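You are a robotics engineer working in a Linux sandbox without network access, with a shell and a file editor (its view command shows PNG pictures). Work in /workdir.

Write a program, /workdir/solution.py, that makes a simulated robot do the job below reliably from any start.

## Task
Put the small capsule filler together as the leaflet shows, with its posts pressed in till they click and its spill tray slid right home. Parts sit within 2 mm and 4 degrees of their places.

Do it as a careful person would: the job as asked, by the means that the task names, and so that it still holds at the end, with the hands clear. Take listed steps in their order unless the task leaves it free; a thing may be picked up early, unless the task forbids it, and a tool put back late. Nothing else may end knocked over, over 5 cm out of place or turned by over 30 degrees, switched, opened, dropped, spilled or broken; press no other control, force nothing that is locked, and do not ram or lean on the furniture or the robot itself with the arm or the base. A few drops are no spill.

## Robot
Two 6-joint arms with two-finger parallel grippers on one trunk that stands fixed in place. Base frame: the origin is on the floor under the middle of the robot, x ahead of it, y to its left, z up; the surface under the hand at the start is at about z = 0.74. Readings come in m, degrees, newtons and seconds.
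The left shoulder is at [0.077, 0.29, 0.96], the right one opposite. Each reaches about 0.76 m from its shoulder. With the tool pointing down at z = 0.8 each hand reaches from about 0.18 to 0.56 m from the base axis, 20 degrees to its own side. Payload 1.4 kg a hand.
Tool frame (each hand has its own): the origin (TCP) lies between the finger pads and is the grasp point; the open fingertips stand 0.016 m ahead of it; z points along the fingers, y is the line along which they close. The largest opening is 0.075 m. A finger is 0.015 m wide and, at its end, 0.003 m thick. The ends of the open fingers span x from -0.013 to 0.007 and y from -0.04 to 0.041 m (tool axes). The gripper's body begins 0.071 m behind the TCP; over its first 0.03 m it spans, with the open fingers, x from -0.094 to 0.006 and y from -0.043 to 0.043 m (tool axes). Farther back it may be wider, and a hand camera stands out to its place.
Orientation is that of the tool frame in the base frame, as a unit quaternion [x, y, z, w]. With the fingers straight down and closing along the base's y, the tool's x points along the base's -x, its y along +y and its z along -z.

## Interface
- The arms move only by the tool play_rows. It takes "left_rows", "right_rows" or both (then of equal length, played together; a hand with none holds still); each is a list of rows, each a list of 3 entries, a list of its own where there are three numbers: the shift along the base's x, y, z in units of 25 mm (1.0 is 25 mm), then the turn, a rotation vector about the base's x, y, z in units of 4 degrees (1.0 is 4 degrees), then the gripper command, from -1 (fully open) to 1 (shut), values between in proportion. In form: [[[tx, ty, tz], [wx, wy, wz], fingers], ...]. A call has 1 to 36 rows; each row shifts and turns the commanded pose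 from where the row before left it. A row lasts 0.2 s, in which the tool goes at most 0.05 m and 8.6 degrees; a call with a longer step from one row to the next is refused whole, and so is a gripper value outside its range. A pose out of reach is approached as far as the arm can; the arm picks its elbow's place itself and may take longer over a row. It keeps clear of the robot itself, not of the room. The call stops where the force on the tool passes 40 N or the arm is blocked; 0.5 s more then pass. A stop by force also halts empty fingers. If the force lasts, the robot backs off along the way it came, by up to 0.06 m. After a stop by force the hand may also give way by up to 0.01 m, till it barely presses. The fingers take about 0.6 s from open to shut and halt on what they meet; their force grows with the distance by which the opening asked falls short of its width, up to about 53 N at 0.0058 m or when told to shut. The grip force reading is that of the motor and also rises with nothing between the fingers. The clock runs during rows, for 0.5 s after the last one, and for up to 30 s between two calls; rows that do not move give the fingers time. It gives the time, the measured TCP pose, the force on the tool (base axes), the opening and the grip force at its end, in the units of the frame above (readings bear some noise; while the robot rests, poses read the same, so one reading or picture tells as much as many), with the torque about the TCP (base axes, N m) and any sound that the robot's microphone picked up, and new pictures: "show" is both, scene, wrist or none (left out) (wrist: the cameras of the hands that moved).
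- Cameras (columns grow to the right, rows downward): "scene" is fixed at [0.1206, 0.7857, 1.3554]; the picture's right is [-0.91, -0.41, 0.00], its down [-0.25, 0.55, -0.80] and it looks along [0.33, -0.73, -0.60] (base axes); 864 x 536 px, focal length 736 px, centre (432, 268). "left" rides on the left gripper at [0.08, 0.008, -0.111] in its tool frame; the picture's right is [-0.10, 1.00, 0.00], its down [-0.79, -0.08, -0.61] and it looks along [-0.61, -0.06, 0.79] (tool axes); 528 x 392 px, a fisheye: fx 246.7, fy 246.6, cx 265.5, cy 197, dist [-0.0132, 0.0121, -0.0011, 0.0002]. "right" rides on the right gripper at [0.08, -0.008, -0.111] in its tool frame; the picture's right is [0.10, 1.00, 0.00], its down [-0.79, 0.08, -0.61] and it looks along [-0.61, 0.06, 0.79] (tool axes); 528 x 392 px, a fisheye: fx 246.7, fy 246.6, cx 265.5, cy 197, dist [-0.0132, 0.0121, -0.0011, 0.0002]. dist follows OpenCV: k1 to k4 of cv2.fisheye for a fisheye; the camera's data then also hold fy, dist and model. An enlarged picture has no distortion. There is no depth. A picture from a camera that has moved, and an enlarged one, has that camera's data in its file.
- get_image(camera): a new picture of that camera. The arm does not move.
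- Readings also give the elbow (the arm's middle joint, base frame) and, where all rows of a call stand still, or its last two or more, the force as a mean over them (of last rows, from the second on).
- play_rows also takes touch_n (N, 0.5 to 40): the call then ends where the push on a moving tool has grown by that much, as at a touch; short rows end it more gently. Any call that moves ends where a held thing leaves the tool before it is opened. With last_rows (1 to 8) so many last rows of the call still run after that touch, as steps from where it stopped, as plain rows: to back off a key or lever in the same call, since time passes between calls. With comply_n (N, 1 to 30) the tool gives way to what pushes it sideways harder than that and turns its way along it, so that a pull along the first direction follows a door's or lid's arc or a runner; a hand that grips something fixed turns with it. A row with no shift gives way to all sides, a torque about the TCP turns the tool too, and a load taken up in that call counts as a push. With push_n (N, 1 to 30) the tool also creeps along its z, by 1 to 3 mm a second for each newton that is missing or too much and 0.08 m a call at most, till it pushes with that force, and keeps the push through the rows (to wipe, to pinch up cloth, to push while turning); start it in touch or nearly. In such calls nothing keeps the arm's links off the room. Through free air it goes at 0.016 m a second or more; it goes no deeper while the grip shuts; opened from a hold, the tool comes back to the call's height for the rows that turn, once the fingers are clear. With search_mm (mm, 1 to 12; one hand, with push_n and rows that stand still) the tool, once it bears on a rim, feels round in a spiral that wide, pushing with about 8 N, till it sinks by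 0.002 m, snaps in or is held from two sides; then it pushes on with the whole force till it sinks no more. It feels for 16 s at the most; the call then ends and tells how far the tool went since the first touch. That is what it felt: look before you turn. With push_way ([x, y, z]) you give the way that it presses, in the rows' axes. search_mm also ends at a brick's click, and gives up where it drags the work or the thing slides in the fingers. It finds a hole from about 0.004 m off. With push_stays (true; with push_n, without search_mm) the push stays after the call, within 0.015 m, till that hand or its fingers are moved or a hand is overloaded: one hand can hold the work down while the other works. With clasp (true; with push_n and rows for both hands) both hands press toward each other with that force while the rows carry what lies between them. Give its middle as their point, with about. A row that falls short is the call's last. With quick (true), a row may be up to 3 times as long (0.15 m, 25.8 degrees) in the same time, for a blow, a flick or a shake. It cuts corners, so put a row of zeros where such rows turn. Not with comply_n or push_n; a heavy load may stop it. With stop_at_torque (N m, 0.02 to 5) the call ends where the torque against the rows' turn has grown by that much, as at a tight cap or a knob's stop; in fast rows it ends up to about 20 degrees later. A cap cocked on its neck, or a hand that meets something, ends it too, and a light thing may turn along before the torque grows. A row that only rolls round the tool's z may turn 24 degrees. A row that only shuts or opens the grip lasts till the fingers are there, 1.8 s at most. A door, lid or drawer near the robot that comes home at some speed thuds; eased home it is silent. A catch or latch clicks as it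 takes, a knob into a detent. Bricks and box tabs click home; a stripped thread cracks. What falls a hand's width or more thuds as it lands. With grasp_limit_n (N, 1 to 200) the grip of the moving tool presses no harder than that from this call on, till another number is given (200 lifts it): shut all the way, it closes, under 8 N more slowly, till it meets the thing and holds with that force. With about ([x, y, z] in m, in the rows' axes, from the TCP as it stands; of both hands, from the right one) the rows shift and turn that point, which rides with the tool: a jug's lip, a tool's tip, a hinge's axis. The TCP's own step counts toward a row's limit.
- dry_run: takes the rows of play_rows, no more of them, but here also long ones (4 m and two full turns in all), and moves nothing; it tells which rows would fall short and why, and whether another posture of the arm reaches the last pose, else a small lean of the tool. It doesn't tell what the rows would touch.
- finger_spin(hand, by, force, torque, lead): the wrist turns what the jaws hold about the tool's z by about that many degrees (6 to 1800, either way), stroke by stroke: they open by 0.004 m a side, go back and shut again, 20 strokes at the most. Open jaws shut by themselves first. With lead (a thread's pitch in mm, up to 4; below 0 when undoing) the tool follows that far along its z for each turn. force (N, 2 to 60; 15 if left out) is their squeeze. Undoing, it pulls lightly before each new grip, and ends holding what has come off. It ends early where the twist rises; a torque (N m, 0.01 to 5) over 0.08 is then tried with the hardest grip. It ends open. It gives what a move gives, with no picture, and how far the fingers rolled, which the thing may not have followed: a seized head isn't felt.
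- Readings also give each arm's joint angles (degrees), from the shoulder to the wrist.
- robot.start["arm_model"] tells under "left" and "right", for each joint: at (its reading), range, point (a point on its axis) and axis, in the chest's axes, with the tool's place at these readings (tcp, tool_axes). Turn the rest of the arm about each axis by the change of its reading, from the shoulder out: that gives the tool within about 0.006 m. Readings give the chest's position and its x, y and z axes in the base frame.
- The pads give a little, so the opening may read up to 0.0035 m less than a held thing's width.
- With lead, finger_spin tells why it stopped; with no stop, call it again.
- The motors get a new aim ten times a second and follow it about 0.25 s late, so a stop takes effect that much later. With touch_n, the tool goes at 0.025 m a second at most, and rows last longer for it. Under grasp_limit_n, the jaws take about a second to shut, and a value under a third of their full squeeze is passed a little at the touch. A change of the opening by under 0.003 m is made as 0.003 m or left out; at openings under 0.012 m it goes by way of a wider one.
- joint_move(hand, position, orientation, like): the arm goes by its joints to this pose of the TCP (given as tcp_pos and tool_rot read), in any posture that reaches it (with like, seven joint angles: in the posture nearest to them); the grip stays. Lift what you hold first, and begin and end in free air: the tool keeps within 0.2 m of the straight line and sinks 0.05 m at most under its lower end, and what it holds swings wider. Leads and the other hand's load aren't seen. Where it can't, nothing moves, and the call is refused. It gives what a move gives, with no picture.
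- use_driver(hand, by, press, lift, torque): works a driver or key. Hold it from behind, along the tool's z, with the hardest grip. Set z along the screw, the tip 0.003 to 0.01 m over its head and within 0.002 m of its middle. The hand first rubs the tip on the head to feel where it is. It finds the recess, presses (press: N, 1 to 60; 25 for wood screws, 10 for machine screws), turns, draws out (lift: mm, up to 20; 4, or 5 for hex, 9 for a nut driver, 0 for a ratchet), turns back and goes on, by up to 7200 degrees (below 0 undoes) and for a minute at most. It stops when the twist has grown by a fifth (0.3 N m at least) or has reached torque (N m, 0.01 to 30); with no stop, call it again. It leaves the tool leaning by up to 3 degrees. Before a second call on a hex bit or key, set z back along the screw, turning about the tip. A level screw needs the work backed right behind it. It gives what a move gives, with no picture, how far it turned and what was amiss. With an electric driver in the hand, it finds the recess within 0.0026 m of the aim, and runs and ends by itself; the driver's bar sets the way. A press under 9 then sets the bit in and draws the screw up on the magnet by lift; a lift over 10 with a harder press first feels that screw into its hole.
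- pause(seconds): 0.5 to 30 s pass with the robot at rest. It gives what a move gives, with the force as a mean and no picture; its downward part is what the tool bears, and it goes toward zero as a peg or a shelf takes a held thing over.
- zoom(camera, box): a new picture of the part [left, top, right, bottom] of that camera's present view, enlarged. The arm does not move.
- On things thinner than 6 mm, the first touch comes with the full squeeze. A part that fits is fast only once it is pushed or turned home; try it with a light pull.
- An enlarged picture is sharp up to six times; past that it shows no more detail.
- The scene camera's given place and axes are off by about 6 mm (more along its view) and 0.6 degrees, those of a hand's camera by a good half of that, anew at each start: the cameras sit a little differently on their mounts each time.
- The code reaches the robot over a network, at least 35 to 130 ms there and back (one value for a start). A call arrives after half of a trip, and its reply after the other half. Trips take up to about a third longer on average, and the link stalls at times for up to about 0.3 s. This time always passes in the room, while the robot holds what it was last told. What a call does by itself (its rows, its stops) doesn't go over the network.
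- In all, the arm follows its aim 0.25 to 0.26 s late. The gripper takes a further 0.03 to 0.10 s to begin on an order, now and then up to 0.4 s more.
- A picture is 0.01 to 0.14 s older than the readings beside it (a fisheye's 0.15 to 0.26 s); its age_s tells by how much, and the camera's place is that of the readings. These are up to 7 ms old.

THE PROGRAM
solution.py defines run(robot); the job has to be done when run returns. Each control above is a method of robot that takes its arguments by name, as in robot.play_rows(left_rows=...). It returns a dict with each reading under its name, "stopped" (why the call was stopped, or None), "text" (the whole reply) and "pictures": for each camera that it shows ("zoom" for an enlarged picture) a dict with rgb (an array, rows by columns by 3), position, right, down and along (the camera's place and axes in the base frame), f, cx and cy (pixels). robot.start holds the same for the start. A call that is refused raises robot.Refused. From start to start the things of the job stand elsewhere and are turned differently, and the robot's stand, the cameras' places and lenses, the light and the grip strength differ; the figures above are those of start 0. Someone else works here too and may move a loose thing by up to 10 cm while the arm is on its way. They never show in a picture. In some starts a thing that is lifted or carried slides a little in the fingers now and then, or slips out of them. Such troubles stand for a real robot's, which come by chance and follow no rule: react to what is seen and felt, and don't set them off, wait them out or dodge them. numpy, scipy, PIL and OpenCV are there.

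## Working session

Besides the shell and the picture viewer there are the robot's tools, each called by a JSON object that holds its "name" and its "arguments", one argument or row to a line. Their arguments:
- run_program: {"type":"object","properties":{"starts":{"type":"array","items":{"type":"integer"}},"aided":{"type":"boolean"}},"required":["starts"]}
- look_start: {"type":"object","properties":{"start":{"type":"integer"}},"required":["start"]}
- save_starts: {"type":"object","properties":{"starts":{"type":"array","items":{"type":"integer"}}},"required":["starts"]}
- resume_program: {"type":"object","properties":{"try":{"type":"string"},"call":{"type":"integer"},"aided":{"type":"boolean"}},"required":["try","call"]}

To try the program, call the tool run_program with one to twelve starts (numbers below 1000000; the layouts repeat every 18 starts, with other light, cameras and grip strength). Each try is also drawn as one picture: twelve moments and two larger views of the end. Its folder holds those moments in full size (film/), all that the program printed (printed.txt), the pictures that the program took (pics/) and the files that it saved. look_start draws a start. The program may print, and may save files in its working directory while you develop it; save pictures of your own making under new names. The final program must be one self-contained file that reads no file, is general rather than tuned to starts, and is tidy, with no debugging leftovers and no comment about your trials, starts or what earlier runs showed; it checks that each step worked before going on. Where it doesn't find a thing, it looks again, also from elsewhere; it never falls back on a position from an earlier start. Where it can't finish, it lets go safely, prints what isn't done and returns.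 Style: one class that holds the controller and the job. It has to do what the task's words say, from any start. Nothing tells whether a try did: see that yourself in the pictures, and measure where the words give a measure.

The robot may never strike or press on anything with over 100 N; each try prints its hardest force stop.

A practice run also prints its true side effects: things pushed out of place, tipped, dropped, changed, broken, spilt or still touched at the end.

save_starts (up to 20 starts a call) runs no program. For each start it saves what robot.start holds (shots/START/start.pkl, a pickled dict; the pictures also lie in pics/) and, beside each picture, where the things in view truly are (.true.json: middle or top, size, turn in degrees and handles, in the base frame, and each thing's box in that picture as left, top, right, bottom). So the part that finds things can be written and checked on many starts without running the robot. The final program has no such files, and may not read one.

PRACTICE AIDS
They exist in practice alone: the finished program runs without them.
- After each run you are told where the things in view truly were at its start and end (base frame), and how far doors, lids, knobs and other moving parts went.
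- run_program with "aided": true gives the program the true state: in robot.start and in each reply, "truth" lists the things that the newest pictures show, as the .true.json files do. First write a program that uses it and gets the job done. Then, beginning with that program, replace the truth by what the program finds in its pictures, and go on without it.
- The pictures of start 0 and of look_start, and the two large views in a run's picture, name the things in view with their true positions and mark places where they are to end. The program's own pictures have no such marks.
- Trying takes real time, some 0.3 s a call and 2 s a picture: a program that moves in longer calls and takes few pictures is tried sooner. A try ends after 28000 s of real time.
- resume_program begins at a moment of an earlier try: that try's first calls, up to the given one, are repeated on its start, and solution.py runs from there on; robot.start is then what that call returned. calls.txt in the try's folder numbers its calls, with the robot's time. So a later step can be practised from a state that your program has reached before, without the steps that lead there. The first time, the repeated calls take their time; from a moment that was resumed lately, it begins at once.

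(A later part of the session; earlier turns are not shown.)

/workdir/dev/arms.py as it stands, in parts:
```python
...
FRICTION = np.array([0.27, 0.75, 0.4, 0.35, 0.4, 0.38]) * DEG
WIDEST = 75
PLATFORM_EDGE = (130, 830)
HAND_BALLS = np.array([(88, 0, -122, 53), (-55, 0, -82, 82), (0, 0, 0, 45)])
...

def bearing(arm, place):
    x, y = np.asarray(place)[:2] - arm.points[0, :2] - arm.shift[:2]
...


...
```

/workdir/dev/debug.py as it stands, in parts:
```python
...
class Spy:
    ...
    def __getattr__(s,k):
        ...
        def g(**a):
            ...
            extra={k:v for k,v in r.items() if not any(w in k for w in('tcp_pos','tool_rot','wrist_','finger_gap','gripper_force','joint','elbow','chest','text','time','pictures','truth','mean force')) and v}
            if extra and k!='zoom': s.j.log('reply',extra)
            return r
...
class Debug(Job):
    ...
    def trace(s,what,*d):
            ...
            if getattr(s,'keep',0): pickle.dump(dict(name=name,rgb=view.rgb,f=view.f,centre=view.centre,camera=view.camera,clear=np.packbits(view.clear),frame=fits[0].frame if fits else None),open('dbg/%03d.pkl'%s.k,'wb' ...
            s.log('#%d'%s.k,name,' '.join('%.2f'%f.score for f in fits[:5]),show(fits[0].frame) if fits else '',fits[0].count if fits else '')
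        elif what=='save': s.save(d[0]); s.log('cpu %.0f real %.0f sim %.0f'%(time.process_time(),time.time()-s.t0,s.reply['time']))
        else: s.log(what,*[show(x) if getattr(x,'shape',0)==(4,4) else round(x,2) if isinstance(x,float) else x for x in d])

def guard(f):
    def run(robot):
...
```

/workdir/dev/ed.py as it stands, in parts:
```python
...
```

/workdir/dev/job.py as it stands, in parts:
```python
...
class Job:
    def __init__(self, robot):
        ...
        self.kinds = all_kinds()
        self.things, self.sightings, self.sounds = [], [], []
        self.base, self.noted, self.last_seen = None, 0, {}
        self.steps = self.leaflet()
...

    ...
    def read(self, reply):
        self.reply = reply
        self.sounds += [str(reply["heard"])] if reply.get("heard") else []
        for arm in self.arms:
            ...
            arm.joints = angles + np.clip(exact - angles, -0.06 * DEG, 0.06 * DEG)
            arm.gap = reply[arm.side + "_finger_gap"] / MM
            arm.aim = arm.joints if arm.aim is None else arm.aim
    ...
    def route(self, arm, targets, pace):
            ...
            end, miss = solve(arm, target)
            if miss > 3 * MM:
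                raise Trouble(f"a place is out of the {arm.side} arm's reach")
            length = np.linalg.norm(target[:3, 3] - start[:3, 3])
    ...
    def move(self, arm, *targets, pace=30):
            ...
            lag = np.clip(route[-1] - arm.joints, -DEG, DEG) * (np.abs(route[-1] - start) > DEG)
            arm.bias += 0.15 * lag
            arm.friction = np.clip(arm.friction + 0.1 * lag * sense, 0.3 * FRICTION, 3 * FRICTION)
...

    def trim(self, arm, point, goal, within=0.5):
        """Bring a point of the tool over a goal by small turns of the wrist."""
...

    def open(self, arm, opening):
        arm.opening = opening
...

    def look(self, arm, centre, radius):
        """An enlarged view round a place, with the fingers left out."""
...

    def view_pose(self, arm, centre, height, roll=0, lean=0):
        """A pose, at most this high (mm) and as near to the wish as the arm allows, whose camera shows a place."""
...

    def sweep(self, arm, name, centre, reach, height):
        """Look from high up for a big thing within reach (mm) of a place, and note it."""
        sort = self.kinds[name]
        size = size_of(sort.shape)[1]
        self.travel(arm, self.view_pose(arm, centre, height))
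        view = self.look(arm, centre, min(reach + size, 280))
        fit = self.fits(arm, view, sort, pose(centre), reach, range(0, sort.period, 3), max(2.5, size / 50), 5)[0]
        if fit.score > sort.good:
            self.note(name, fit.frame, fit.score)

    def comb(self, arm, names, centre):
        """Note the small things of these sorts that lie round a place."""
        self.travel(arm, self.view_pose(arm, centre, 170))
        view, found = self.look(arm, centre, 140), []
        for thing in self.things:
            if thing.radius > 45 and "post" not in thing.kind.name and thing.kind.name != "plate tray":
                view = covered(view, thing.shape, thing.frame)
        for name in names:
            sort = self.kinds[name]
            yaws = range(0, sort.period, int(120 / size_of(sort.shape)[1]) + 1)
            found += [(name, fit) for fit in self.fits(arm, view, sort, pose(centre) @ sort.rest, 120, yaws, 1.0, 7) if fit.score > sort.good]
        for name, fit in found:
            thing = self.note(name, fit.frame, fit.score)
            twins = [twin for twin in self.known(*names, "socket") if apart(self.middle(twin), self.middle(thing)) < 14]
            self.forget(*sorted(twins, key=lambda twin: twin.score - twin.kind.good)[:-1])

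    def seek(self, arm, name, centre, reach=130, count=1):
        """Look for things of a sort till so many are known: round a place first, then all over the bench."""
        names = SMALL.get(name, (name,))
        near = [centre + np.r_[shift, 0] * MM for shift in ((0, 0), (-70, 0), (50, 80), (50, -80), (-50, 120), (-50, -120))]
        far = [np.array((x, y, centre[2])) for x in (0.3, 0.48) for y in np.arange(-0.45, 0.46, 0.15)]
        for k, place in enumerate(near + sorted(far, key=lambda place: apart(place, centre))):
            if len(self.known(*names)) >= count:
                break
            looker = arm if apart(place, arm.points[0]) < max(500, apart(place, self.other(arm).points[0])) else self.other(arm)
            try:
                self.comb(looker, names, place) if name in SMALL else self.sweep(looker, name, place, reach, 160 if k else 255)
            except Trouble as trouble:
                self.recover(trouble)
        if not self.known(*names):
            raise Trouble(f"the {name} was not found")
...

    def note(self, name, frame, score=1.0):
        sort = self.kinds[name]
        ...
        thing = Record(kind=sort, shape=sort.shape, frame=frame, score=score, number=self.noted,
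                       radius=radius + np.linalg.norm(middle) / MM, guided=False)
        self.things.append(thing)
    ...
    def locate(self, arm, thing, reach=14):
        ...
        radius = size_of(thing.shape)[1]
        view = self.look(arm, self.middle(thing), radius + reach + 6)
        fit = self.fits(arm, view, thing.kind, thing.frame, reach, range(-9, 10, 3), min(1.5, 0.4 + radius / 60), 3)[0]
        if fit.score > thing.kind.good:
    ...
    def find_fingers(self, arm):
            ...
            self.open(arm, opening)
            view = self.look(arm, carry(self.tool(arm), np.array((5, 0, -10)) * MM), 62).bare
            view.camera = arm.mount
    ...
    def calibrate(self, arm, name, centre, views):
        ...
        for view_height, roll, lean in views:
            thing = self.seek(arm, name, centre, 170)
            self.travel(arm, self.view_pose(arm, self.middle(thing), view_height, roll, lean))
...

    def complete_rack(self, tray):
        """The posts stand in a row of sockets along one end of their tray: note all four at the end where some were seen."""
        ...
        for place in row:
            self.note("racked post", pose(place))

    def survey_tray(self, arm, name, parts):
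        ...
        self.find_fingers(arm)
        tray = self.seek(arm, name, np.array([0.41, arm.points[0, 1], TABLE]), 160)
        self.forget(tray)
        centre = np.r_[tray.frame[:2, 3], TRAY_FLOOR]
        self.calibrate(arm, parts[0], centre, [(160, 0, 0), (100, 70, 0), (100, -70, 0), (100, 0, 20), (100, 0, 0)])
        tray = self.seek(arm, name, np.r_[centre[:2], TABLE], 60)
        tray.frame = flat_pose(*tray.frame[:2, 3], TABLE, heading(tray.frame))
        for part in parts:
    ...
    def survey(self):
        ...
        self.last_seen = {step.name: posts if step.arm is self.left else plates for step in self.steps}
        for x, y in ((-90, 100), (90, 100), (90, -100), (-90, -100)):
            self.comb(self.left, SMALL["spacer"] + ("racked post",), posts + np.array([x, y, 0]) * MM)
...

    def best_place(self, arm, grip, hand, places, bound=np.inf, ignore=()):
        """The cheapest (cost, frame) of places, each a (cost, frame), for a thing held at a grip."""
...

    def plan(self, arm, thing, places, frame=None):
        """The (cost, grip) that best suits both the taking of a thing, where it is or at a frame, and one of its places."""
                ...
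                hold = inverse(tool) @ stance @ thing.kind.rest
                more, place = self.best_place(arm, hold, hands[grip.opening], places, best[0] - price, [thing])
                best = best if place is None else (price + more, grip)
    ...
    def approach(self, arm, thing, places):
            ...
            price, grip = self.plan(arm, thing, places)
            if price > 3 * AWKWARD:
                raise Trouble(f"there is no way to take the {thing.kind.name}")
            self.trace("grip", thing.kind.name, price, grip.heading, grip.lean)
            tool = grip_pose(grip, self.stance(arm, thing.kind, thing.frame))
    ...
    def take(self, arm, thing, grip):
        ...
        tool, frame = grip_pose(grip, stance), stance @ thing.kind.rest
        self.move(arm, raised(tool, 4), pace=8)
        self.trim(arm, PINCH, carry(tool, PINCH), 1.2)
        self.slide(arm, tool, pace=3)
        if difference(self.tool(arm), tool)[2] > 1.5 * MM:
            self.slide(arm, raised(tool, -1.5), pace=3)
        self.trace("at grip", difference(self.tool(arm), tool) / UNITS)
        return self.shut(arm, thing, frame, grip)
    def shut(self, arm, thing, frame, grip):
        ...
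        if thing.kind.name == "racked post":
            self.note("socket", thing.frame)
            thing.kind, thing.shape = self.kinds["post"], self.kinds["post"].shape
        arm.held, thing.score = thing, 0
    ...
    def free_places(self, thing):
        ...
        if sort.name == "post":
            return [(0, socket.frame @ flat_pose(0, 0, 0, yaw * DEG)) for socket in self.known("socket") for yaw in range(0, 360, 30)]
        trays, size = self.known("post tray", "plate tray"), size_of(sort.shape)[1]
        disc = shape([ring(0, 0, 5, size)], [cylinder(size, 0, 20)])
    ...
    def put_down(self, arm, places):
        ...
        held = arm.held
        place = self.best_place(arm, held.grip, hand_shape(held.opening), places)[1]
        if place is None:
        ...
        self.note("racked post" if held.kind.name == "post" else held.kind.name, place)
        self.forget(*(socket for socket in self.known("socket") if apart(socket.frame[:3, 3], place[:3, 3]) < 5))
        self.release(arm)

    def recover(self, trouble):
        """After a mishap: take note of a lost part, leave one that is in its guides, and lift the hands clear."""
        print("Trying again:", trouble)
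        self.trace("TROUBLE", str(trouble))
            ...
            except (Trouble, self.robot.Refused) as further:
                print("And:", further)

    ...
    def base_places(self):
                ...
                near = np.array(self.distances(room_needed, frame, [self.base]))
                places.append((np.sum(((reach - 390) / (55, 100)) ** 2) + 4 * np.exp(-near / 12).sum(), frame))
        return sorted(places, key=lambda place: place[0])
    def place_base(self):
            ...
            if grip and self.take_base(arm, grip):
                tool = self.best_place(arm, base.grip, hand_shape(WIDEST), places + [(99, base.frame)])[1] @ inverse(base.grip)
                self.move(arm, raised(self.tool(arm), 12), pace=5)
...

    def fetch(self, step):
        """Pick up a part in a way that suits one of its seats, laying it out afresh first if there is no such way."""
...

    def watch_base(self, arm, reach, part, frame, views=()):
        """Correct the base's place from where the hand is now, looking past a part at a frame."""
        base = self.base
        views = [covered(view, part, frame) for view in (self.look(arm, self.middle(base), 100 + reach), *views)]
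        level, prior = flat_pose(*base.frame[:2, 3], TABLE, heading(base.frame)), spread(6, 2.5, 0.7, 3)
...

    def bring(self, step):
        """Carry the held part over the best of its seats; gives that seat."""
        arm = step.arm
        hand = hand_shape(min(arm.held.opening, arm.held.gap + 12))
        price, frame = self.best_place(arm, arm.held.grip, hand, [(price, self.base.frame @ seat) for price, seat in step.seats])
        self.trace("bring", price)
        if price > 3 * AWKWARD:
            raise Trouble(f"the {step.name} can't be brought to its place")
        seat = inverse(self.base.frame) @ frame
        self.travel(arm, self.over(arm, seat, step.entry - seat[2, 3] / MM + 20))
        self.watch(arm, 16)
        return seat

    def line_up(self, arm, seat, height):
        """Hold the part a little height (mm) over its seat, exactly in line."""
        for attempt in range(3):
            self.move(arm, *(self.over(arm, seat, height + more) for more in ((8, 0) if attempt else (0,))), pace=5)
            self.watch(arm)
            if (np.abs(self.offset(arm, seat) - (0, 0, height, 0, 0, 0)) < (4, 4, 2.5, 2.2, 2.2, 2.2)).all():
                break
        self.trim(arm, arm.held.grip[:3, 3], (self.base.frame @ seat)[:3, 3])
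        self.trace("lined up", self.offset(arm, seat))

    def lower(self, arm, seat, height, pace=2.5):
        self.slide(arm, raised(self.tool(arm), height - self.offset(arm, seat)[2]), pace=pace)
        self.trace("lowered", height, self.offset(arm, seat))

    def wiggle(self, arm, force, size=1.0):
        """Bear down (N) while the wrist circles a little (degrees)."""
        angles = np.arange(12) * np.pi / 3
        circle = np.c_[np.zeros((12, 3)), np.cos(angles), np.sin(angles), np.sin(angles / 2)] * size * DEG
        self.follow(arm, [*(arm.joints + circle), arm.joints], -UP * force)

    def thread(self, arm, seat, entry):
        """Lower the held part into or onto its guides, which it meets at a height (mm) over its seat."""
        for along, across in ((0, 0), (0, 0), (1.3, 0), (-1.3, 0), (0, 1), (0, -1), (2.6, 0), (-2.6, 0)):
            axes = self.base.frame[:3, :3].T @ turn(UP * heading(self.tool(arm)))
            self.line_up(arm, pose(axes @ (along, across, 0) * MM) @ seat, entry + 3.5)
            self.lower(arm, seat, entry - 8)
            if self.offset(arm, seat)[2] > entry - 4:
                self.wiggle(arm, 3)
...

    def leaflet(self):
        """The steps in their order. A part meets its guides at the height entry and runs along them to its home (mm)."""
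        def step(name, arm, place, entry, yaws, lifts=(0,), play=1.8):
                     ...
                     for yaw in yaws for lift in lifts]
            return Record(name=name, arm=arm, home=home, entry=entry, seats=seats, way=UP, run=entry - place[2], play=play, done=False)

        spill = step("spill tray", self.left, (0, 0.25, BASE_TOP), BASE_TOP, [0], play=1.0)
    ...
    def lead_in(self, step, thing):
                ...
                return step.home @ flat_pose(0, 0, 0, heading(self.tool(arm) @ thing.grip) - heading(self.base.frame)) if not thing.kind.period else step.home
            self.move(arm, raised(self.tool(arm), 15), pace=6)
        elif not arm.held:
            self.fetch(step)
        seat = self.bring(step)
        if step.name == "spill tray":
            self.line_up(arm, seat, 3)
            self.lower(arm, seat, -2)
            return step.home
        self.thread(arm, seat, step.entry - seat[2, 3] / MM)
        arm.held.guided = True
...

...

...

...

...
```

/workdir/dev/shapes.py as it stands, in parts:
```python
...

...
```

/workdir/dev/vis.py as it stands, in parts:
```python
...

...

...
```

```bash
cd /workdir/dev && python3 - <<'E'
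from ed import *
sub(V,"0.3 * UP, -0.3 * UP","UP / 2, -UP / 2")
sub(A,'''def bearing(arm, place):''','''def read_joints(arm, reply):
    """Joint angles that agree best with their own coarse readings and with the finer reading of the tool's frame."""
    angles = np.array(reply[arm.side + "_joint angles"])[JOINTS] * DEG
    frame, jacobian = forward(arm, angles)
    error, jacobian = difference(pose(arm.shift) @ read_pose(reply, arm.side), frame) / UNITS, jacobian * DEG / UNITS[:, None]
    return angles + np.linalg.solve(jacobian.T @ jacobian + np.eye(6), jacobian.T @ error) * DEG


def swing(arm, point):
    """Where a point of the tool is, and how each joint moves it."""
    tool, jacobian = forward(arm, arm.joints + arm.offsets)
    return carry(tool, point), jacobian[:3] + np.cross(jacobian[3:].T, tool[:3, :3] @ point).T


def bearing(arm, place):''')
sub(A,'WIDEST = 75\n','SHOULDER, WRIST = np.arange(6) == 1, np.isin(np.arange(6), (3, 4))\nSHAKE = np.array([-1.2, 1.05, -0.9, 0.75, -0.6, 0.45, -0.3, 0]) * DEG\nWIDEST = 75\n')

sub(J,'''        self.things, self.sightings, self.sounds = [], [], []
        self.base, self.noted, self.last_seen = None, 0, {}''','''        self.things, self.sightings, self.checked = [], [], []
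        self.base, self.noted, self.last_seen, self.clicked = None, 0, {}, False''')
between(J,'''        self.sounds += [str(reply''','''            arm.gap = reply''','''        self.clicked |= any(sound in str(reply.get("heard")) for sound in ("snap", "click"))
        for arm in self.arms:
            arm.joints = read_joints(arm, reply)
''')
sub(J,'''            if miss > 3 * MM:
                raise''','''            if miss > 3 * MM or (np.abs(np.clip(end - arm.offsets, *arm.limits) + arm.offsets - end) > 2 * DEG).any():
                raise''')
sub(J,"arm.bias += 0.15 * lag","arm.bias += 0.35 * lag")
between(J,'    def trim(','    def open(','''    def trim(self, arm, point, goal, within=0.45):
        """Turn the wrist till a dip would take a point of the tool to a goal.

        A joint at rest moves only in jerks, so each try shakes it loose and lets it settle at a corrected aim."""
        tries = np.zeros(6)
        for attempt in range(12):
            place, levers = swing(arm, point)
            levers = levers * (SHOULDER | WRIST)
            wanted = np.linalg.solve(levers.T @ levers + np.diag(np.where(SHOULDER, 0, 0.04 ** 2)), levers.T @ (goal - place))
            wrong = WRIST & (np.abs(wanted) * np.linalg.norm(levers, axis=0) > within * (1 + attempt / 10) * MM)
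            self.trace("trim", attempt, (wanted * np.linalg.norm(levers, axis=0) / MM)[3:5])
            if not wrong.any():
                return
            aim = np.where(wrong, arm.joints + arm.bias + wanted.clip(-2 * DEG, 2 * DEG), arm.aim)
            self.play(arm, [aim + wrong * shake for shake in SHAKE])
            tries += wrong
            arm.bias += wrong * (aim - arm.joints - arm.bias).clip(-DEG, DEG) / tries.clip(1, 3)

    def dip(self, arm, point, depth):
        """Lower a point of the tool by a depth (mm) with the shoulder alone, whose jerks keep to one line."""
        angle = -depth * MM / swing(arm, point)[1][2, SHOULDER]
        start = np.where(SHOULDER, arm.joints + arm.bias + np.sign(angle) * arm.friction, arm.aim)
        self.play(arm, [start + SHOULDER * angle * share for share in np.linspace(0, 1, 6)[1:]])

''')
between(J,'    def look(','    def view_pose(','''    def look(self, arm, points, screened=True):
        """An enlarged view of some points, without what lies behind the fingers or, if screened, behind the assembly."""
        tool = self.tool(arm)
        box = zoom_box(arm.lens, carry(inverse(tool @ arm.mount), points))
        bare = make_view(self.robot.zoom(camera=arm.side, box=box)["pictures"]["zoom"], tool @ arm.mount)
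        view = covered(bare, finger_shape(arm.gap), tool)
        view.bare, view.screens = bare, self.known("base") * screened
        self.trace("zoom", view, points)
        return view

''')
between(J,'    def sweep(','    def note(','''    def sweep(self, arm, name, centre, reach, height):
        """Look from high up for a big thing within reach (mm) of a place, and note it."""
        sort = self.kinds[name]
        size = size_of(sort.shape)[1]
        self.travel(arm, self.view_pose(arm, centre, height))
        view = self.look(arm, circle(centre, min(reach + size, 280)), False)
        fit = self.fits(arm, view, sort, pose(centre), reach, range(0, sort.period, 3), max(2.5, size / 50), 5)[0]
        if fit.score > sort.good:
            self.note(name, fit.frame, fit.score)

    def comb(self, arm, names, centre, close=False):
        """Note the small things of these sorts that lie round a place; a close look overrules those from afar."""
        height, reach, cell = (70, 30, 0.7) if close else (170, 120, 1.0)
        self.travel(arm, self.view_pose(arm, centre, height))
        view = self.look(arm, circle(centre, reach + max(size_of(self.kinds[name].shape)[1] for name in names)), False)
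        for thing in self.known("base", "spill tray", "blue plate", "yellow plate", "red plate", "tamper"):
            view = covered(view, thing.shape, thing.frame)
        if close:
            self.forget(*(thing for thing in self.known(*names) if apart(self.middle(thing), centre) < 12))
            self.checked.append(centre)
        for name in names:
            sort = self.kinds[name]
            yaws = range(0, sort.period, int(120 / size_of(sort.shape)[1]) + 1)
            for fit in self.fits(arm, view, sort, pose(centre) @ sort.rest, reach, yaws, cell, 4 if close else 7):
                if fit.score > sort.good:
                    self.note(name, fit.frame, fit.score).sure = close
        self.weed(names)

    def weed(self, names):
        """Forget sightings of small things that can't be right, and all but the best of those at one place."""
        kept = []
        for thing in sorted(self.known(*names), key=lambda thing: -thing.sure - thing.score + 0.08 * thing.kind.lies):
            place = self.middle(thing)
            taken = [self.middle(other) for other in kept + self.known("socket") * (thing.kind.name != "racked post")]
            room = min(distance(thing.shape, thing.frame, card.shape, card.frame) for card in self.known("leaflet"))
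            if room < 0 or any(apart(place, other) < 12 for other in taken + self.checked * (not thing.sure)):
                self.forget(thing)
            else:
                kept.append(thing)

    def seek(self, arm, name, centre, reach=130):
        """The things of a sort that are known, or else those that a search finds: round a place first, then all over the bench."""
        names = SMALL.get(name, (name,))
        near = [centre + np.r_[shift, 0] * MM for shift in ((0, 0), (-70, 0), (50, 80), (50, -80), (-50, 120), (-50, -120))]
        far = [np.array((x, y, centre[2])) for x in (0.3, 0.48) for y in np.arange(-0.45, 0.46, 0.15)]
        for k, place in enumerate(near + sorted(far, key=lambda place: apart(place, centre))):
            if self.known(*names):
                break
            looker = self.nearer(arm, place)
            try:
                self.comb(looker, names, place) if name in SMALL else self.sweep(looker, name, place, reach, 160 if k else 255)
            except Trouble as trouble:
                self.recover(trouble)
        if not self.known(*names):
            self.checked = []
            raise Trouble(f"the {name} was not found")
        return self.known(*names)

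    def nearer(self, arm, place):
        """An arm, or the other one if a place is too far for the first."""
        return arm if apart(place, arm.points[0]) < max(500, apart(place, self.other(arm).points[0])) else self.other(arm)

''')
sub(J,"radius=radius + np.linalg.norm(middle) / MM, guided=False)","radius=radius + np.linalg.norm(middle) / MM, guided=False, sure=False, tries=0)")
sub(J,'''        view = self.look(arm, self.middle(thing), radius + reach + 6)
''','''        view = self.look(arm, extent(thing.shape, thing.frame, reach + 4), thing is not self.base)
''')
sub(J,'''self.look(arm, carry(self.tool(arm), np.array((5, 0, -10)) * MM), 62).bare''','''self.look(arm, carry(self.tool(arm), block((-15, 20), (-58, 58), (-45, 25)).corners)).bare''')
between(J,'''            thing = self.seek(arm, name, centre, 170)''','''    def complete_rack(''','''            thing = self.seek(arm, name, centre, 170)[0]
            self.travel(arm, self.view_pose(arm, self.middle(thing), view_height, roll, lean))
            view = self.look(arm, extent(thing.shape, thing.frame, 35), False)
            yaws = [flip + yaw for flip in ((0, 180) if name == "base" else (0,)) for yaw in range(-9, 10, 3)]
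            fit = self.fits(arm, view, thing.kind, thing.frame, 45, yaws, 2, 5)[0]
            if fit.score < thing.kind.good:
                self.forget(thing)
                continue
            own = [sighting.mark for sighting in self.sightings if sighting.arm is arm]
            moved = len(own) > 3 and thing.number in own and apart(fit.frame[:3, 3], thing.frame[:3, 3]) > 15
            if moved or abs(wrap(heading(fit.frame) - heading(thing.frame))) > 1:
                thing.number = self.noted = self.noted + 1
            thing.frame = self.sight(arm, fit, view, thing.number, centre[2])
        return self.seek(arm, name, centre, 170)[0]

''')
sub(J,'''            self.note("racked post", pose(place))
''','''            self.note("socket", pose(place))
            self.note("racked post", pose(place))
        self.weed(SMALL["spacer"])
''')
sub(J,"TABLE]), 160)\n","TABLE]), 160)[0]\n")
sub(J,"TABLE], 60)\n","TABLE], 60)[0]\n")
sub(J,'''        for x, y in ((-90, 100)''','''        self.note("leaflet", pose(np.r_[(plates + posts)[:2] / 2 + (0.23, 0), TABLE]))
        for x, y in ((-90, 100)''')
between(J,'    def best_place(','    def plan(','''    def blindness(self, arm, tool, hand, thing, frame):
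        """How badly the hand's camera would see the base and a thing just over its seat at a frame."""
        base, tool = self.base, raised(tool, 8)
        if thing is base or apart(frame[:3, 3], base.frame[:3, 3]) > 75:
            return 0
        eye = carry(tool, arm.mount[:3, 3])
        of_thing = hidden(carry(raised(frame, 8), thing.shape.points), eye, base.shape, base.frame, 2).mean()
        of_base = hidden(carry(base.frame, base.kind.shape.points), eye, hand, tool).mean()
        return 6 * of_thing + 40 * max(0, of_base - 0.45)

    def best_place(self, arm, thing, grip, hand, places, bound=np.inf):
        """The cheapest (cost, frame) of places, each a (cost, frame), for a thing held at a grip."""
        best = (bound, None)
        for price, frame in sorted(places, key=lambda place: place[0]):
            tool = frame @ inverse(grip)
            price += self.cost(arm, tool, hand, [thing]) if price < best[0] else 0
            price += self.blindness(arm, tool, hand, thing, frame) if price < best[0] else 0
            best = (price, frame) if price < best[0] else best
        return best

''')
sub(J,"self.best_place(arm, hold, hands[grip.opening], places, best[0] - price, [thing])","self.best_place(arm, thing, hold, hands[grip.opening], places, best[0] - price)")
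sub(J,'''            if price > 3 * AWKWARD:
                raise Trouble(f"there is no way to take the {thing.kind.name}")
            self.trace("grip"''','''            if price > 3 * AWKWARD:
                raise Trouble(f"there is no way to take the {thing.kind.name}")
            self.trace("grip"''')
sub(J,'''        self.move(arm, raised(tool, 4), pace=8)
        self.trim(arm, PINCH, carry(tool, PINCH), 1.2)
        self.slide(arm, tool, pace=3)
        if difference(self.tool(arm), tool)[2] > 1.5 * MM:
            self.slide(arm, raised(tool, -1.5), pace=3)
''','''        self.move(arm, raised(tool, 3), pace=8)
        self.trim(arm, PINCH, carry(tool, PINCH), 1.5)
        for _ in range(3):
            height = difference(self.tool(arm), tool)[2] / MM
            if height > 1.2:
                self.dip(arm, PINCH, height + 0.3)
''')
sub(J,'''            self.note("socket", thing.frame)
            thing.kind''','''            thing.kind''')
sub(J,'''            return [(0, socket.frame @ flat_pose(0, 0, 0, yaw * DEG)) for socket in self.known("socket") for yaw in range(0, 360, 30)]''',
'''            return [(0, socket.frame @ flat_pose(0, 0, 0, yaw * DEG)) for socket in self.known("socket") for yaw in range(0, 360, 30)
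                    if all(apart(socket.frame[:3, 3], post.frame[:3, 3]) > 20 for post in self.known("racked post"))]''')
sub(J,"self.best_place(arm, held.grip, hand_shape(held.opening), places)[1]","self.best_place(arm, held, held.grip, hand_shape(held.opening), places)[1]")
sub(J,'''        self.forget(*(socket for socket in self.known("socket") if apart(socket.frame[:3, 3], place[:3, 3]) < 5))
''','')
sub(J,"TRAY_FLOOR]\n                    arm.held = None","TRAY_FLOOR]\n                    arm.held, self.checked = None, []")
sub(J,"self.best_place(arm, base.grip, hand_shape(WIDEST)","self.best_place(arm, base, base.grip, hand_shape(WIDEST)")
sub(J,"places.append((np.sum(((reach - 390) / (55, 100)) ** 2) + 4 * np.exp(-near / 12).sum(), frame))",
      "places.append((np.sum(((reach - 390) / (55, 100)) ** 2) + 4 * np.exp(-near / 9).sum() + max(0, 0.335 - x) / 0.008, frame))")
between(J,'    def fetch(','    def watch_base(','''    def route_for(self, step, thing, seats):
        """The arm that is to take a thing and the places it may go to: its seats, or where it would lie better for taking again."""
        arm = step.arm
        if thing.kind.name == "lying spacer":
            ends = (thing.frame, thing.frame @ pose((0, 0, SPACER_LENGTH * MM), turn((np.pi, 0, 0))))
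            thing.frame = min(ends, key=lambda frame: self.plan(arm, thing, seats, frame)[0])
        price = self.plan(arm, thing, seats)[0]
        if price > AWKWARD and thing.kind.name != "racked post":
            stops = [(cost + self.plan(arm, thing, seats, frame)[0], frame) for cost, frame in self.free_places(thing)]
            prices = [self.plan(each, thing, stops)[0] for each in self.arms]
            self.trace("relay", price, prices)
            if min(prices) < price:
                return self.arms[np.argmin(prices)], stops
        return arm, seats

    def fetch(self, step):
        """Pick up a part in a way that suits one of its seats."""
        seats = [(price, self.base.frame @ seat) for price, seat in step.seats]
        for _ in range(12):
            things = self.seek(step.arm, step.name, self.last_seen[step.name])
            thing = min(things, key=lambda thing: thing.tries + thing.kind.lies / 2 + apart(thing.frame[:3, 3], self.base.frame[:3, 3]) / 2000)
            place = self.last_seen[step.name] = np.r_[self.middle(thing)[:2], TRAY_FLOOR]
            thing.tries += 1
            if thing.sure or not thing.kind.lies:
                arm, places = self.route_for(step, thing, seats)
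                grip = self.approach(arm, thing, places)
                if grip and self.take(arm, thing, grip):
                    self.move(arm, raised(self.tool(arm), 24), pace=6)
                    if places is seats:
                        return
                    self.watch_held(arm)
                    self.put_down(arm, places)
                    continue
            self.forget(thing)
            if step.name in SMALL:
                self.comb(self.nearer(step.arm, place), SMALL[step.name], place, close=True)
        raise Trouble(f"the {step.name} could not be taken")

    def watch_held(self, arm):
        """See how the held part sits in the fingers, and whether it has slid there; gives the view."""
        held, tool = arm.held, self.tool(arm)
        frame, pinch = tool @ held.grip, tool @ pose(PINCH)
        view = self.look(arm, extent(held.shape, frame, 14))
        mapping = np.kron(np.eye(2), tool[:3, :3])
        mapping[:3, 3:] = np.cross(tool[:3, :3].T, frame[:3, 3] - pinch[:3, 3]).T
        snug, loose = (mapping @ np.diag(np.square(play * UNITS)) @ mapping.T for play in ((1.5, 0.7, 1.2, 0.8, 1.2, 1), (4, 0.7, 4, 1, 6, 1)))
        fit = max((refine([(view, held.shape)], frame, snug, blur) for blur in (1, 2.5)), key=lambda fit: fit.score)
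        if fit.score < max(held.kind.good + 0.05, 0.88 * held.score):
            def merit(other):
                return other.score * min(1, other.count / (0.75 * fit.count + 1))

            slips = [pose(np.array([x, 0, z]) * MM, turn((0, pitch * DEG, 0))) for x, z in ((0, 0), (4, 3), (-4, -3), (0, 7), (8, 6), (-8, -6), (3, 12))
                     for pitch in (0, 7, -7, 15, -15, 25, -25, 36, -36)]
            rough = max((refine([(view, held.shape)], pinch @ slip @ inverse(pinch) @ frame, loose, 3) for slip in slips), key=merit)
            slid = refine([(view, held.shape)], rough.frame, snug, 1)
            self.trace("slid?", fit.score, merit(slid), np.linalg.solve(mapping, difference(slid.frame, frame)) / UNITS)
            fit = slid if merit(slid) > max(fit.score + 0.08, held.kind.good + 0.08) else fit
        self.trace("fits", "held " + held.kind.name, view, held.shape, [fit])
        self.trace("in hand", np.linalg.solve(mapping, difference(fit.frame, frame)) / UNITS, arm.gap)
        if fit.score < 0.6 * held.kind.good:
            raise Trouble(f"the {held.kind.name} can't be made out in the fingers")
        held.grip, held.score = inverse(tool) @ fit.frame, fit.score
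        view.screens = []
        return view

''')
sub(J,"(self.look(arm, self.middle(base), 100 + reach), *views)","(self.look(arm, extent(base.shape, base.frame, 8 + reach), False), *views)")
between(J,'    def bring(','    def leaflet(','''    def bring(self, step):
        """Carry the held part over the best of its seats; gives that seat."""
        arm, held = step.arm, step.arm.held
        hand = hand_shape(min(held.opening, held.gap + 12))
        self.watch_held(arm)
        for _ in range(4):
            price, frame = self.best_place(arm, held, held.grip, hand, [(price, self.base.frame @ seat) for price, seat in step.seats])
            self.trace("bring", price)
            if price > 3 * AWKWARD:
                break
            seat, step.offered = inverse(self.base.frame) @ frame, True
            self.travel(arm, self.over(arm, seat, step.entry - seat[2, 3] / MM + 20))
            self.watch(arm, 16)
            if np.abs(self.offset(arm, seat)[:2]).max() < 12:
                return seat
        raise Trouble(f"the {step.name} can't be brought to its place")

    def offer(self, arm, seat, entry, depth):
        """Line the held part up just over a height (mm) above its seat, and dip it to a depth below that."""
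        for attempt in range(3):
            self.move(arm, *(self.over(arm, seat, entry + more) for more in ((12, 4.5) if attempt else (4.5,))), pace=5)
            self.watch(arm)
            if (np.abs(self.offset(arm, seat) - (0, 0, entry + 4.5, 0, 0, 0)) < (4, 4, 2.5, 2.2, 2.2, 2.2)).all():
                break
        self.trim(arm, arm.held.grip[:3, 3], (self.base.frame @ raised(seat, entry - 0.5))[:3, 3])
        self.trace("lined up", entry, self.offset(arm, seat))
        self.dip(arm, arm.held.grip[:3, 3], self.offset(arm, seat)[2] - entry + depth)
        self.trace("dipped", entry, self.offset(arm, seat))

    def lower(self, arm, seat, height, pace=2.5):
        self.slide(arm, self.over(arm, seat, height), pace=pace)
        self.trace("lowered", height, self.offset(arm, seat))

    def wiggle(self, arm, force):
        """Push (N) while the wrist circles a little."""
        angles = np.arange(12) * np.pi / 3
        circles = np.c_[np.zeros((12, 3)), np.cos(angles), np.sin(angles), np.sin(angles / 2)] * DEG
        self.follow(arm, [*(arm.joints + circles), arm.joints], force)

    def thread(self, arm, seat, entry):
        """Lower the held part into or onto its guides, which it meets at a height (mm) over its seat."""
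        for along, across in ((0, 0), (0, 0), (1.3, 0), (-1.3, 0), (0, 1), (0, -1), (2.6, 0), (-2.6, 0)):
            axes = self.base.frame[:3, :3].T @ turn(UP * heading(self.tool(arm)))
            aim = pose(axes @ (along, across, 0) * MM) @ seat
            self.offer(arm, aim, entry, 4)
            self.lower(arm, aim, entry - 8)
            if self.offset(arm, seat)[2] > entry - 4:
                self.wiggle(arm, -3 * UP)
                self.lower(arm, aim, entry - 8)
            self.watch(arm)
            if self.offset(arm, seat)[2] < entry - 4 and np.abs(self.offset(arm, seat)[:2]).max() < 3.5:
                arm.held.guided = True
                return
            self.trace("STUCK", self.offset(arm, seat))
            self.move(arm, raised(self.tool(arm), np.clip(entry + 11 - self.offset(arm, seat)[2], 8, 25)), pace=5)
        raise Trouble(f"the {arm.held.kind.name} does not go in")

    def feed(self, arm, seat):
        """Lay the spill tray's far edge on the base, and push it into the mouth of its rails."""
        for across in (0, 0, 1.2, -1.2, 0, 2.2, -2.2):
            aim = pose((across * MM, 0, 0)) @ seat
            self.offer(arm, aim, 0, 1.5)
            arm.held.guided = True
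            for again in (True, False):
                self.slide(arm, self.over(arm, pose((0, 15 * MM, 0)) @ aim, -2), pace=2)
                if self.offset(arm, seat)[1] > 10 or not again:
                    break
                self.wiggle(arm, 2 * self.base.frame[:3, 1] - UP)
            self.watch(arm)
            _, depth, height = self.offset(arm, seat)[:3]
            self.trace("fed", self.offset(arm, seat))
            if depth > 9 and height < 3:
                return
            self.slide(arm, pose(-self.base.frame[:3, 1] * (depth + 4) * MM) @ self.tool(arm), pace=3)
            arm.held.guided = False
            self.move(arm, raised(self.tool(arm), 11), pace=5)
        raise Trouble("the spill tray missed its rails")

    def press(self, arm, seat):
        """Push a post down, harder each time, till it clicks. One that is held from the side is left to be taken again."""
        ramp = np.r_[np.linspace(0.2, 1, 9), 1, 1, 0.6, 0.3, 0.1, 0]
        for force in (24, 29, 34):
            if self.clicked or arm.held.kind.lies:
                return
            self.follow(arm, [arm.joints] * len(ramp), np.outer(ramp, -UP * force))
            self.trace("pressed", force, self.offset(arm, seat), self.clicked)
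            if self.offset(arm, seat)[2] < -4 and not self.clicked:
                arm.held.guided = False
                raise Trouble("the post gave way without a click")

    def settle(self, arm, seat):
        """Lead a part down its guides, jiggling it where it binds."""
        for depth in (1, -1, -3):
            self.lower(arm, seat, depth, 4)
            if self.offset(arm, seat)[2] < 3.5:
                return
            self.wiggle(arm, -3 * UP)

    def slide_in(self, arm, seat):
        """Push the spill tray along its rails till it meets the back stop."""
        for beyond in range(8):
            goal = min(self.offset(arm, seat)[1] + 24, 2 + beyond / 2)
            self.slide(arm, self.over(arm, pose((0, goal * MM, 0)) @ seat, -1), pace=3)
            self.watch(arm, 12)
            self.trace("slid", self.offset(arm, seat))
            if goal > 2 and self.offset(arm, seat)[1] > -0.7:
                return

    def inspect(self, step):
        """Look for a part in its guides; gives the thing, or None if it is not there. Its offset from home is noted."""
        arm, sort = step.arm, self.kinds[step.name]
        for outlook in (None, (85, 0, 15), (85, 45, 15), (85, -45, 15)):
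            home = self.base.frame @ step.home
            if outlook:
                arm.opening = WIDEST
                self.travel(arm, self.view_pose(arm, carry(home, size_of(sort.shape)[0]), *outlook))
            elif apart(self.tool(arm)[:3, 3], home[:3, 3]) > 70:
                continue
            if not any(self.watch_base(arm, reach, sort.shape, home) for reach in (12, 110)):
                continue
            home, way = self.base.frame @ step.home, self.base.frame[:3, :3] @ step.way * MM
            view = self.look(arm, np.vstack([extent(sort.shape, pose(way * out) @ home, 6) for out in (0, step.run)]))
            prior = spread(0.4, 0.4, 1.5, 1)
            prior[:3, :3] += 9 * np.outer(way, way)
            fits = [refine([(view, sort.shape)], pose(way * out) @ home, prior, 1.5) for out in np.arange(0, step.run + 2, 3)]
            fit = max(fits, key=lambda fit: fit.score * (fit.count > 35))
            self.trace("fits", "set " + step.name, view, sort.shape, [fit])
            step.offset = difference(inverse(self.base.frame) @ fit.frame, step.home) / UNITS
            if fit.score > 0.85 * sort.good and fit.count > 35 and step.offset[:3] @ step.way > -3.5:
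                self.trace("lies", step.offset)
                thing = self.note(step.name, fit.frame, fit.score)
                self.forget(thing)
                thing.guided = step.offset[:3] @ step.way < step.run - 3
                return thing
        return None

''')
sub(J,"way=UP, run=entry - place[2], play=play, done=False)","way=UP, run=entry - place[2], play=play,\n                          offered=False, done=False)")
between(J,'''            self.move(arm, raised(self.tool(arm), 15), pace=6)''','    def persist(','''            self.move(arm, raised(self.tool(arm), 15), pace=6)
        elif not arm.held:
            self.fetch(step)
        seat = self.bring(step)
        if step.name == "spill tray":
            self.feed(arm, seat)
            return step.home
        self.thread(arm, seat, step.entry - seat[2, 3] / MM)
        return seat

    def is_home(self, step):
        return step.offset[:3] @ step.way < step.play and np.abs(step.offset[3:5]).max() < 3

    def update_base(self):
        """Give the base the shape that it has with the finished parts on it."""
        self.base.shape = self.base.kind.shape
        for step in self.steps:
            if step.done:
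                self.base.shape = joined(self.base.shape, self.kinds[step.name].shape, step.home[:3, 3] / MM)

    def install(self, step):
        """Carry out one step of the leaflet and see that the part sits as it should, trying again where it doesn't."""
        arm, self.clicked, driven = step.arm, False, 0
        drive = {"spill tray": self.slide_in, "post": self.press}.get(step.name, self.settle)
        self.update_base()
        for attempt in range(12):
            try:
                thing = None
                if step.offered and not arm.held:
                    thing = self.inspect(step)
                    step.offered = thing is not None
                    step.done = step.offered and self.is_home(step) and (step.name != "post" or driven > 2) or step.name == "post" and self.clicked
                if step.done:
                    return
                drive(arm, self.lead_in(step, thing))
                driven += 1
                self.release(arm, max(30, POST_TOP + 12 - (carry(self.tool(arm), PINCH)[2] - TABLE) / MM))
            except (Trouble, self.robot.Refused) as trouble:
                self.recover(trouble)
                if arm.held and attempt % 2:
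                    self.persist(lambda: self.put_down(arm, self.free_places(arm.held)))
        raise Trouble(f"the {step.name} could not be fitted")

    def check_spill_tray(self):
        """While it can still be reached, see that the spill tray has stayed home."""
        step = self.steps[0]
        step.done = False
        self.update_base()
        if self.inspect(step) and not self.is_home(step):
            self.install(step)
        step.done = True

''')
between(J,'    def work(','    def leave(','''    def work(self):
        for step in self.steps:
            if not step.done:
                self.trace("save", "step%d" % [each is step for each in self.steps].index(True))
                if step.name == "blue plate":
                    self.persist(self.check_spill_tray)
                self.install(step)
        self.update_base()

''')
sub(V,'''def path(corners''','''def circle(centre, radius):
    """Level points round a place (m) at a radius (mm)."""
    return centre + ring(0, 0, 0, radius)[:, :3] * MM


def path(corners''')
sub(S,"rest=rest, weight=weight, slack=slack, grips=grips)","rest=rest, lies=name.startswith(\"lying\"), weight=weight, slack=slack, grips=grips)")

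# debug helpers
sub(D,"        elif what=='save':","""        elif what=='zoom':
            view,pts=d; p=project(view,pts); s.zoomed='f%d x%d..%d y%d..%d'%(view.f,p[:,0].min(),p[:,0].max(),p[:,1].min(),p[:,1].max())
        elif what=='save':""")
sub(D,"fits[0].count if fits else '')\n","fits[0].count if fits else '',getattr(s,'zoomed',''))\n")
sub(D,"if extra and k!='zoom': s.j.log('reply',extra)","""if extra and k!='zoom' and list(extra)!=['stops so far']: s.j.log('reply',str(extra)[:260],*([r[x+y] for x in('left','right') for y in('_tcp_pos','_wrist_force')] if r.get('stopped') else []))""")
sub(D,"def guard(f):",'''def verdict(s):
    seen={}
    for c in('scene','left','right'):
        for t in s.robot.get_image(camera=c).get('truth') or []: seen[(t['name'],tuple(t['centre']))]=t
    T=list(seen.values()); b=[t for t in T if t['name']=='filler base']
    if not b: return 'no truth'
    F=flat_pose(*b[0]['centre'][:2],TABLE,b[0]['yaw']*DEG); bad=[];n=0; worst=0
    want={'spill tray':[(0,-13,25)],'guide post':[(x,y,39.5) for x,y in POST_PLACES],'spacer':[(x,y,28) for x,y in POST_PLACES],'narrow body plate':[(0,0,41.5)],'narrow middle plate':[(0,0,50.5)],'narrow capping plate':[(0,0,61)],'narrow tamper':[(0,0,74)]}
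    for t in T:
        if t['name'] in want:
            p=carry(inverse(F),t['centre'])/MM; e=min((p-w for w in want[t['name']]),key=np.linalg.norm); n+=1; worst=max(worst,np.linalg.norm(e))
            if np.linalg.norm(e)>1.9 or t['tilt']>3: bad.append((t['name'],e.round(1).tolist(),t['tilt']))
    return '%s n=%d worst=%.1f %s'%('BAD' if bad else 'GOOD',n,worst,bad)
def whole(s,action):
    try: action(); s.log('DONE')
    except Trouble as e: s.log('FAILED',e); print('FAILED',e)
    s.leave(); s.log('VERDICT',verdict(s),'cpu %.0f real %.0f sim %.0f'%(time.process_time(),time.time()-s.t0,s.reply['time']))
def guard(f):''')
E
sed -i 's/        print("Trying again:", trouble)/        self.say("Trying again:", trouble)/; s/print("And:", further)/self.say("And:", further)/' job.py
cat >> job.py <<'E'

    def say(self, *words):
        self.trace("SAY", *words) if words[0] == "And:" else None
E
cat > ../solution.py <<'E'
import sys; sys.path.insert(0,'/workdir/dev')
from debug import *
@guard
def run(robot):
    s=Debug(robot); s.keep=1
    whole(s,s.assemble)
E
cat > t8.py <<'E'
from t3 import *
for n in (1,6,11,17):
    j=world(n); P=j.base_places(); j.base.frame=P[0][1]; print(n,show(j.base.frame))
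    for i,st in enumerate(j.steps):
        j.update_base(); arm=st.arm; th=j.known(*SMALL.get(st.name,(st.name,)))[0]
        seats=[(p,j.base.frame@s) for p,s in st.seats]; t=time.time()
        c,g=j.plan(arm,th,seats); out=''
        if g:
            stn=j.stance(arm,th.kind,th.frame); hold=inverse(grip_pose(g,stn))@stn@th.kind.rest; hand=hand_shape(g.opening)
            pr,F=j.best_place(arm,th,hold,hand,seats); out='%.1f h%d l%d seatyaw %.0f blind %.1f'%(c,g.heading,g.lean,wrap(heading(F)-heading(j.base.frame))/DEG,j.blindness(arm,F@inverse(hold),hand,th,F))
        print('   ',th.kind.name,out,'%.1fs'%(time.time()-t),end=';'); j.forget(th); st.done=True
    print()
E
python3 t8.py
```

```text
1 (395.0 -38.0 740.0 yaw -142.0 tilt 0.0)
    spill tray 22.4 h0 l8 seatyaw 0 blind 22.0 0.2s;    racked post 23.0 h60 l13 seatyaw 90 blind 23.0 1.3s;    racked post 23.0 h0 l13 seatyaw 90 blind 23.0 1.6s;    racked post 23.5 h30 l20 seatyaw 90 blind 23.0 1.7s;    racked post 23.6 h30 l20 seatyaw 90 blind 23.0 1.8s;    spacer 25.6 h0 l13 seatyaw 90 blind 23.1 4.6s;    spacer 25.8 h30 l13 seatyaw 90 blind 23.1 4.5s;    spacer 25.9 h0 l13 seatyaw 90 blind 23.1 4.8s;    spacer 26.1 h0 l22 seatyaw 90 blind 23.2 5.0s;    blue plate 25.6 h180 l8 seatyaw 0 blind 23.0 0.2s;    yellow plate 25.3 h180 l8 seatyaw 0 blind 22.9 0.2s;    red plate 24.4 h180 l8 seatyaw 0 blind 22.1 0.2s;    tamper 22.3 h0 l8 seatyaw -180 blind 22.2 0.1s;
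6 (350.0 -74.5 740.0 yaw -142.1 tilt 0.0)
    spill tray 23.1 h0 l8 seatyaw 0 blind 22.0 0.2s;    racked post 23.0 h0 l13 seatyaw 90 blind 23.0 1.1s;    racked post 23.0 h0 l13 seatyaw 90 blind 23.0 1.3s;    racked post 23.5 h-30 l13 seatyaw 90 blind 23.1 1.5s;    racked post 23.4 h30 l13 seatyaw 90 blind 23.0 1.8s;    spacer 25.6 h0 l13 seatyaw 90 blind 23.1 4.7s;    spacer 25.6 h0 l13 seatyaw 90 blind 23.1 4.8s;    spacer 26.9 h-60 l13 seatyaw 120 blind 23.1 5.8s;    spacer 26.4 h0 l13 seatyaw 90 blind 23.1 5.3s;    blue plate 25.6 h180 l0 seatyaw 0 blind 23.0 0.2s;    yellow plate 25.2 h180 l0 seatyaw 0 blind 22.9 0.2s;    red plate 24.4 h180 l0 seatyaw 0 blind 22.1 0.1s;    tamper 22.3 h0 l8 seatyaw -180 blind 22.2 0.1s;
11 (336.0 -25.0 740.0 yaw -135.1 tilt 0.0)
    spill tray 23.1 h180 l0 seatyaw 0 blind 22.0 0.1s;    racked post 23.0 h-30 l13 seatyaw 90 blind 23.0 1.6s;    racked post 23.0 h-90 l13 seatyaw 90 blind 23.0 1.4s;    racked post 23.1 h-30 l13 seatyaw 90 blind 23.1 1.4s;    racked post 23.0 h-30 l13 seatyaw 90 blind 23.0 1.7s;    spacer 25.6 h-90 l13 seatyaw 90 blind 23.1 4.5s;    spacer 25.6 h-90 l13 seatyaw 90 blind 23.1 4.9s;    lying spacer  0.4s;    spacer 25.6 h90 l13 seatyaw 90 blind 23.1 3.9s;    blue plate 25.6 h180 l0 seatyaw 0 blind 23.0 0.2s;    yellow plate 25.2 h180 l0 seatyaw 0 blind 22.9 0.2s;    red plate 24.4 h180 l0 seatyaw 0 blind 22.1 0.2s;    tamper 22.3 h180 l8 seatyaw 0 blind 22.2 0.1s;
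17 (410.0 48.5 740.0 yaw -135.1 tilt 0.0)
    spill tray 23.2 h0 l8 seatyaw 0 blind 22.0 0.2s;    racked post 23.4 h0 l20 seatyaw 90 blind 23.0 1.1s;    racked post 23.2 h0 l13 seatyaw 90 blind 23.0 1.2s;    racked post 23.3 h30 l13 seatyaw 90 blind 23.0 1.1s;    racked post 23.3 h30 l13 seatyaw 90 blind 23.0 1.4s;    spacer 26.7 h0 l32 seatyaw 90 blind 23.2 1.2s;    lying spacer  0.3s;    spacer 25.6 h0 l13 seatyaw 90 blind 23.1 5.3s;    lying spacer 28.0 h0 l30 seatyaw -150 blind 22.9 1.6s;    blue plate 26.2 h180 l16 seatyaw 0 blind 23.0 0.2s;    yellow plate 27.9 h180 l32 seatyaw 0 blind 23.0 0.1s;    red plate 25.0 h180 l16 seatyaw 0 blind 22.1 0.2s;    tamper 23.0 h0 l16 seatyaw -180 blind 22.2 0.1s;
```

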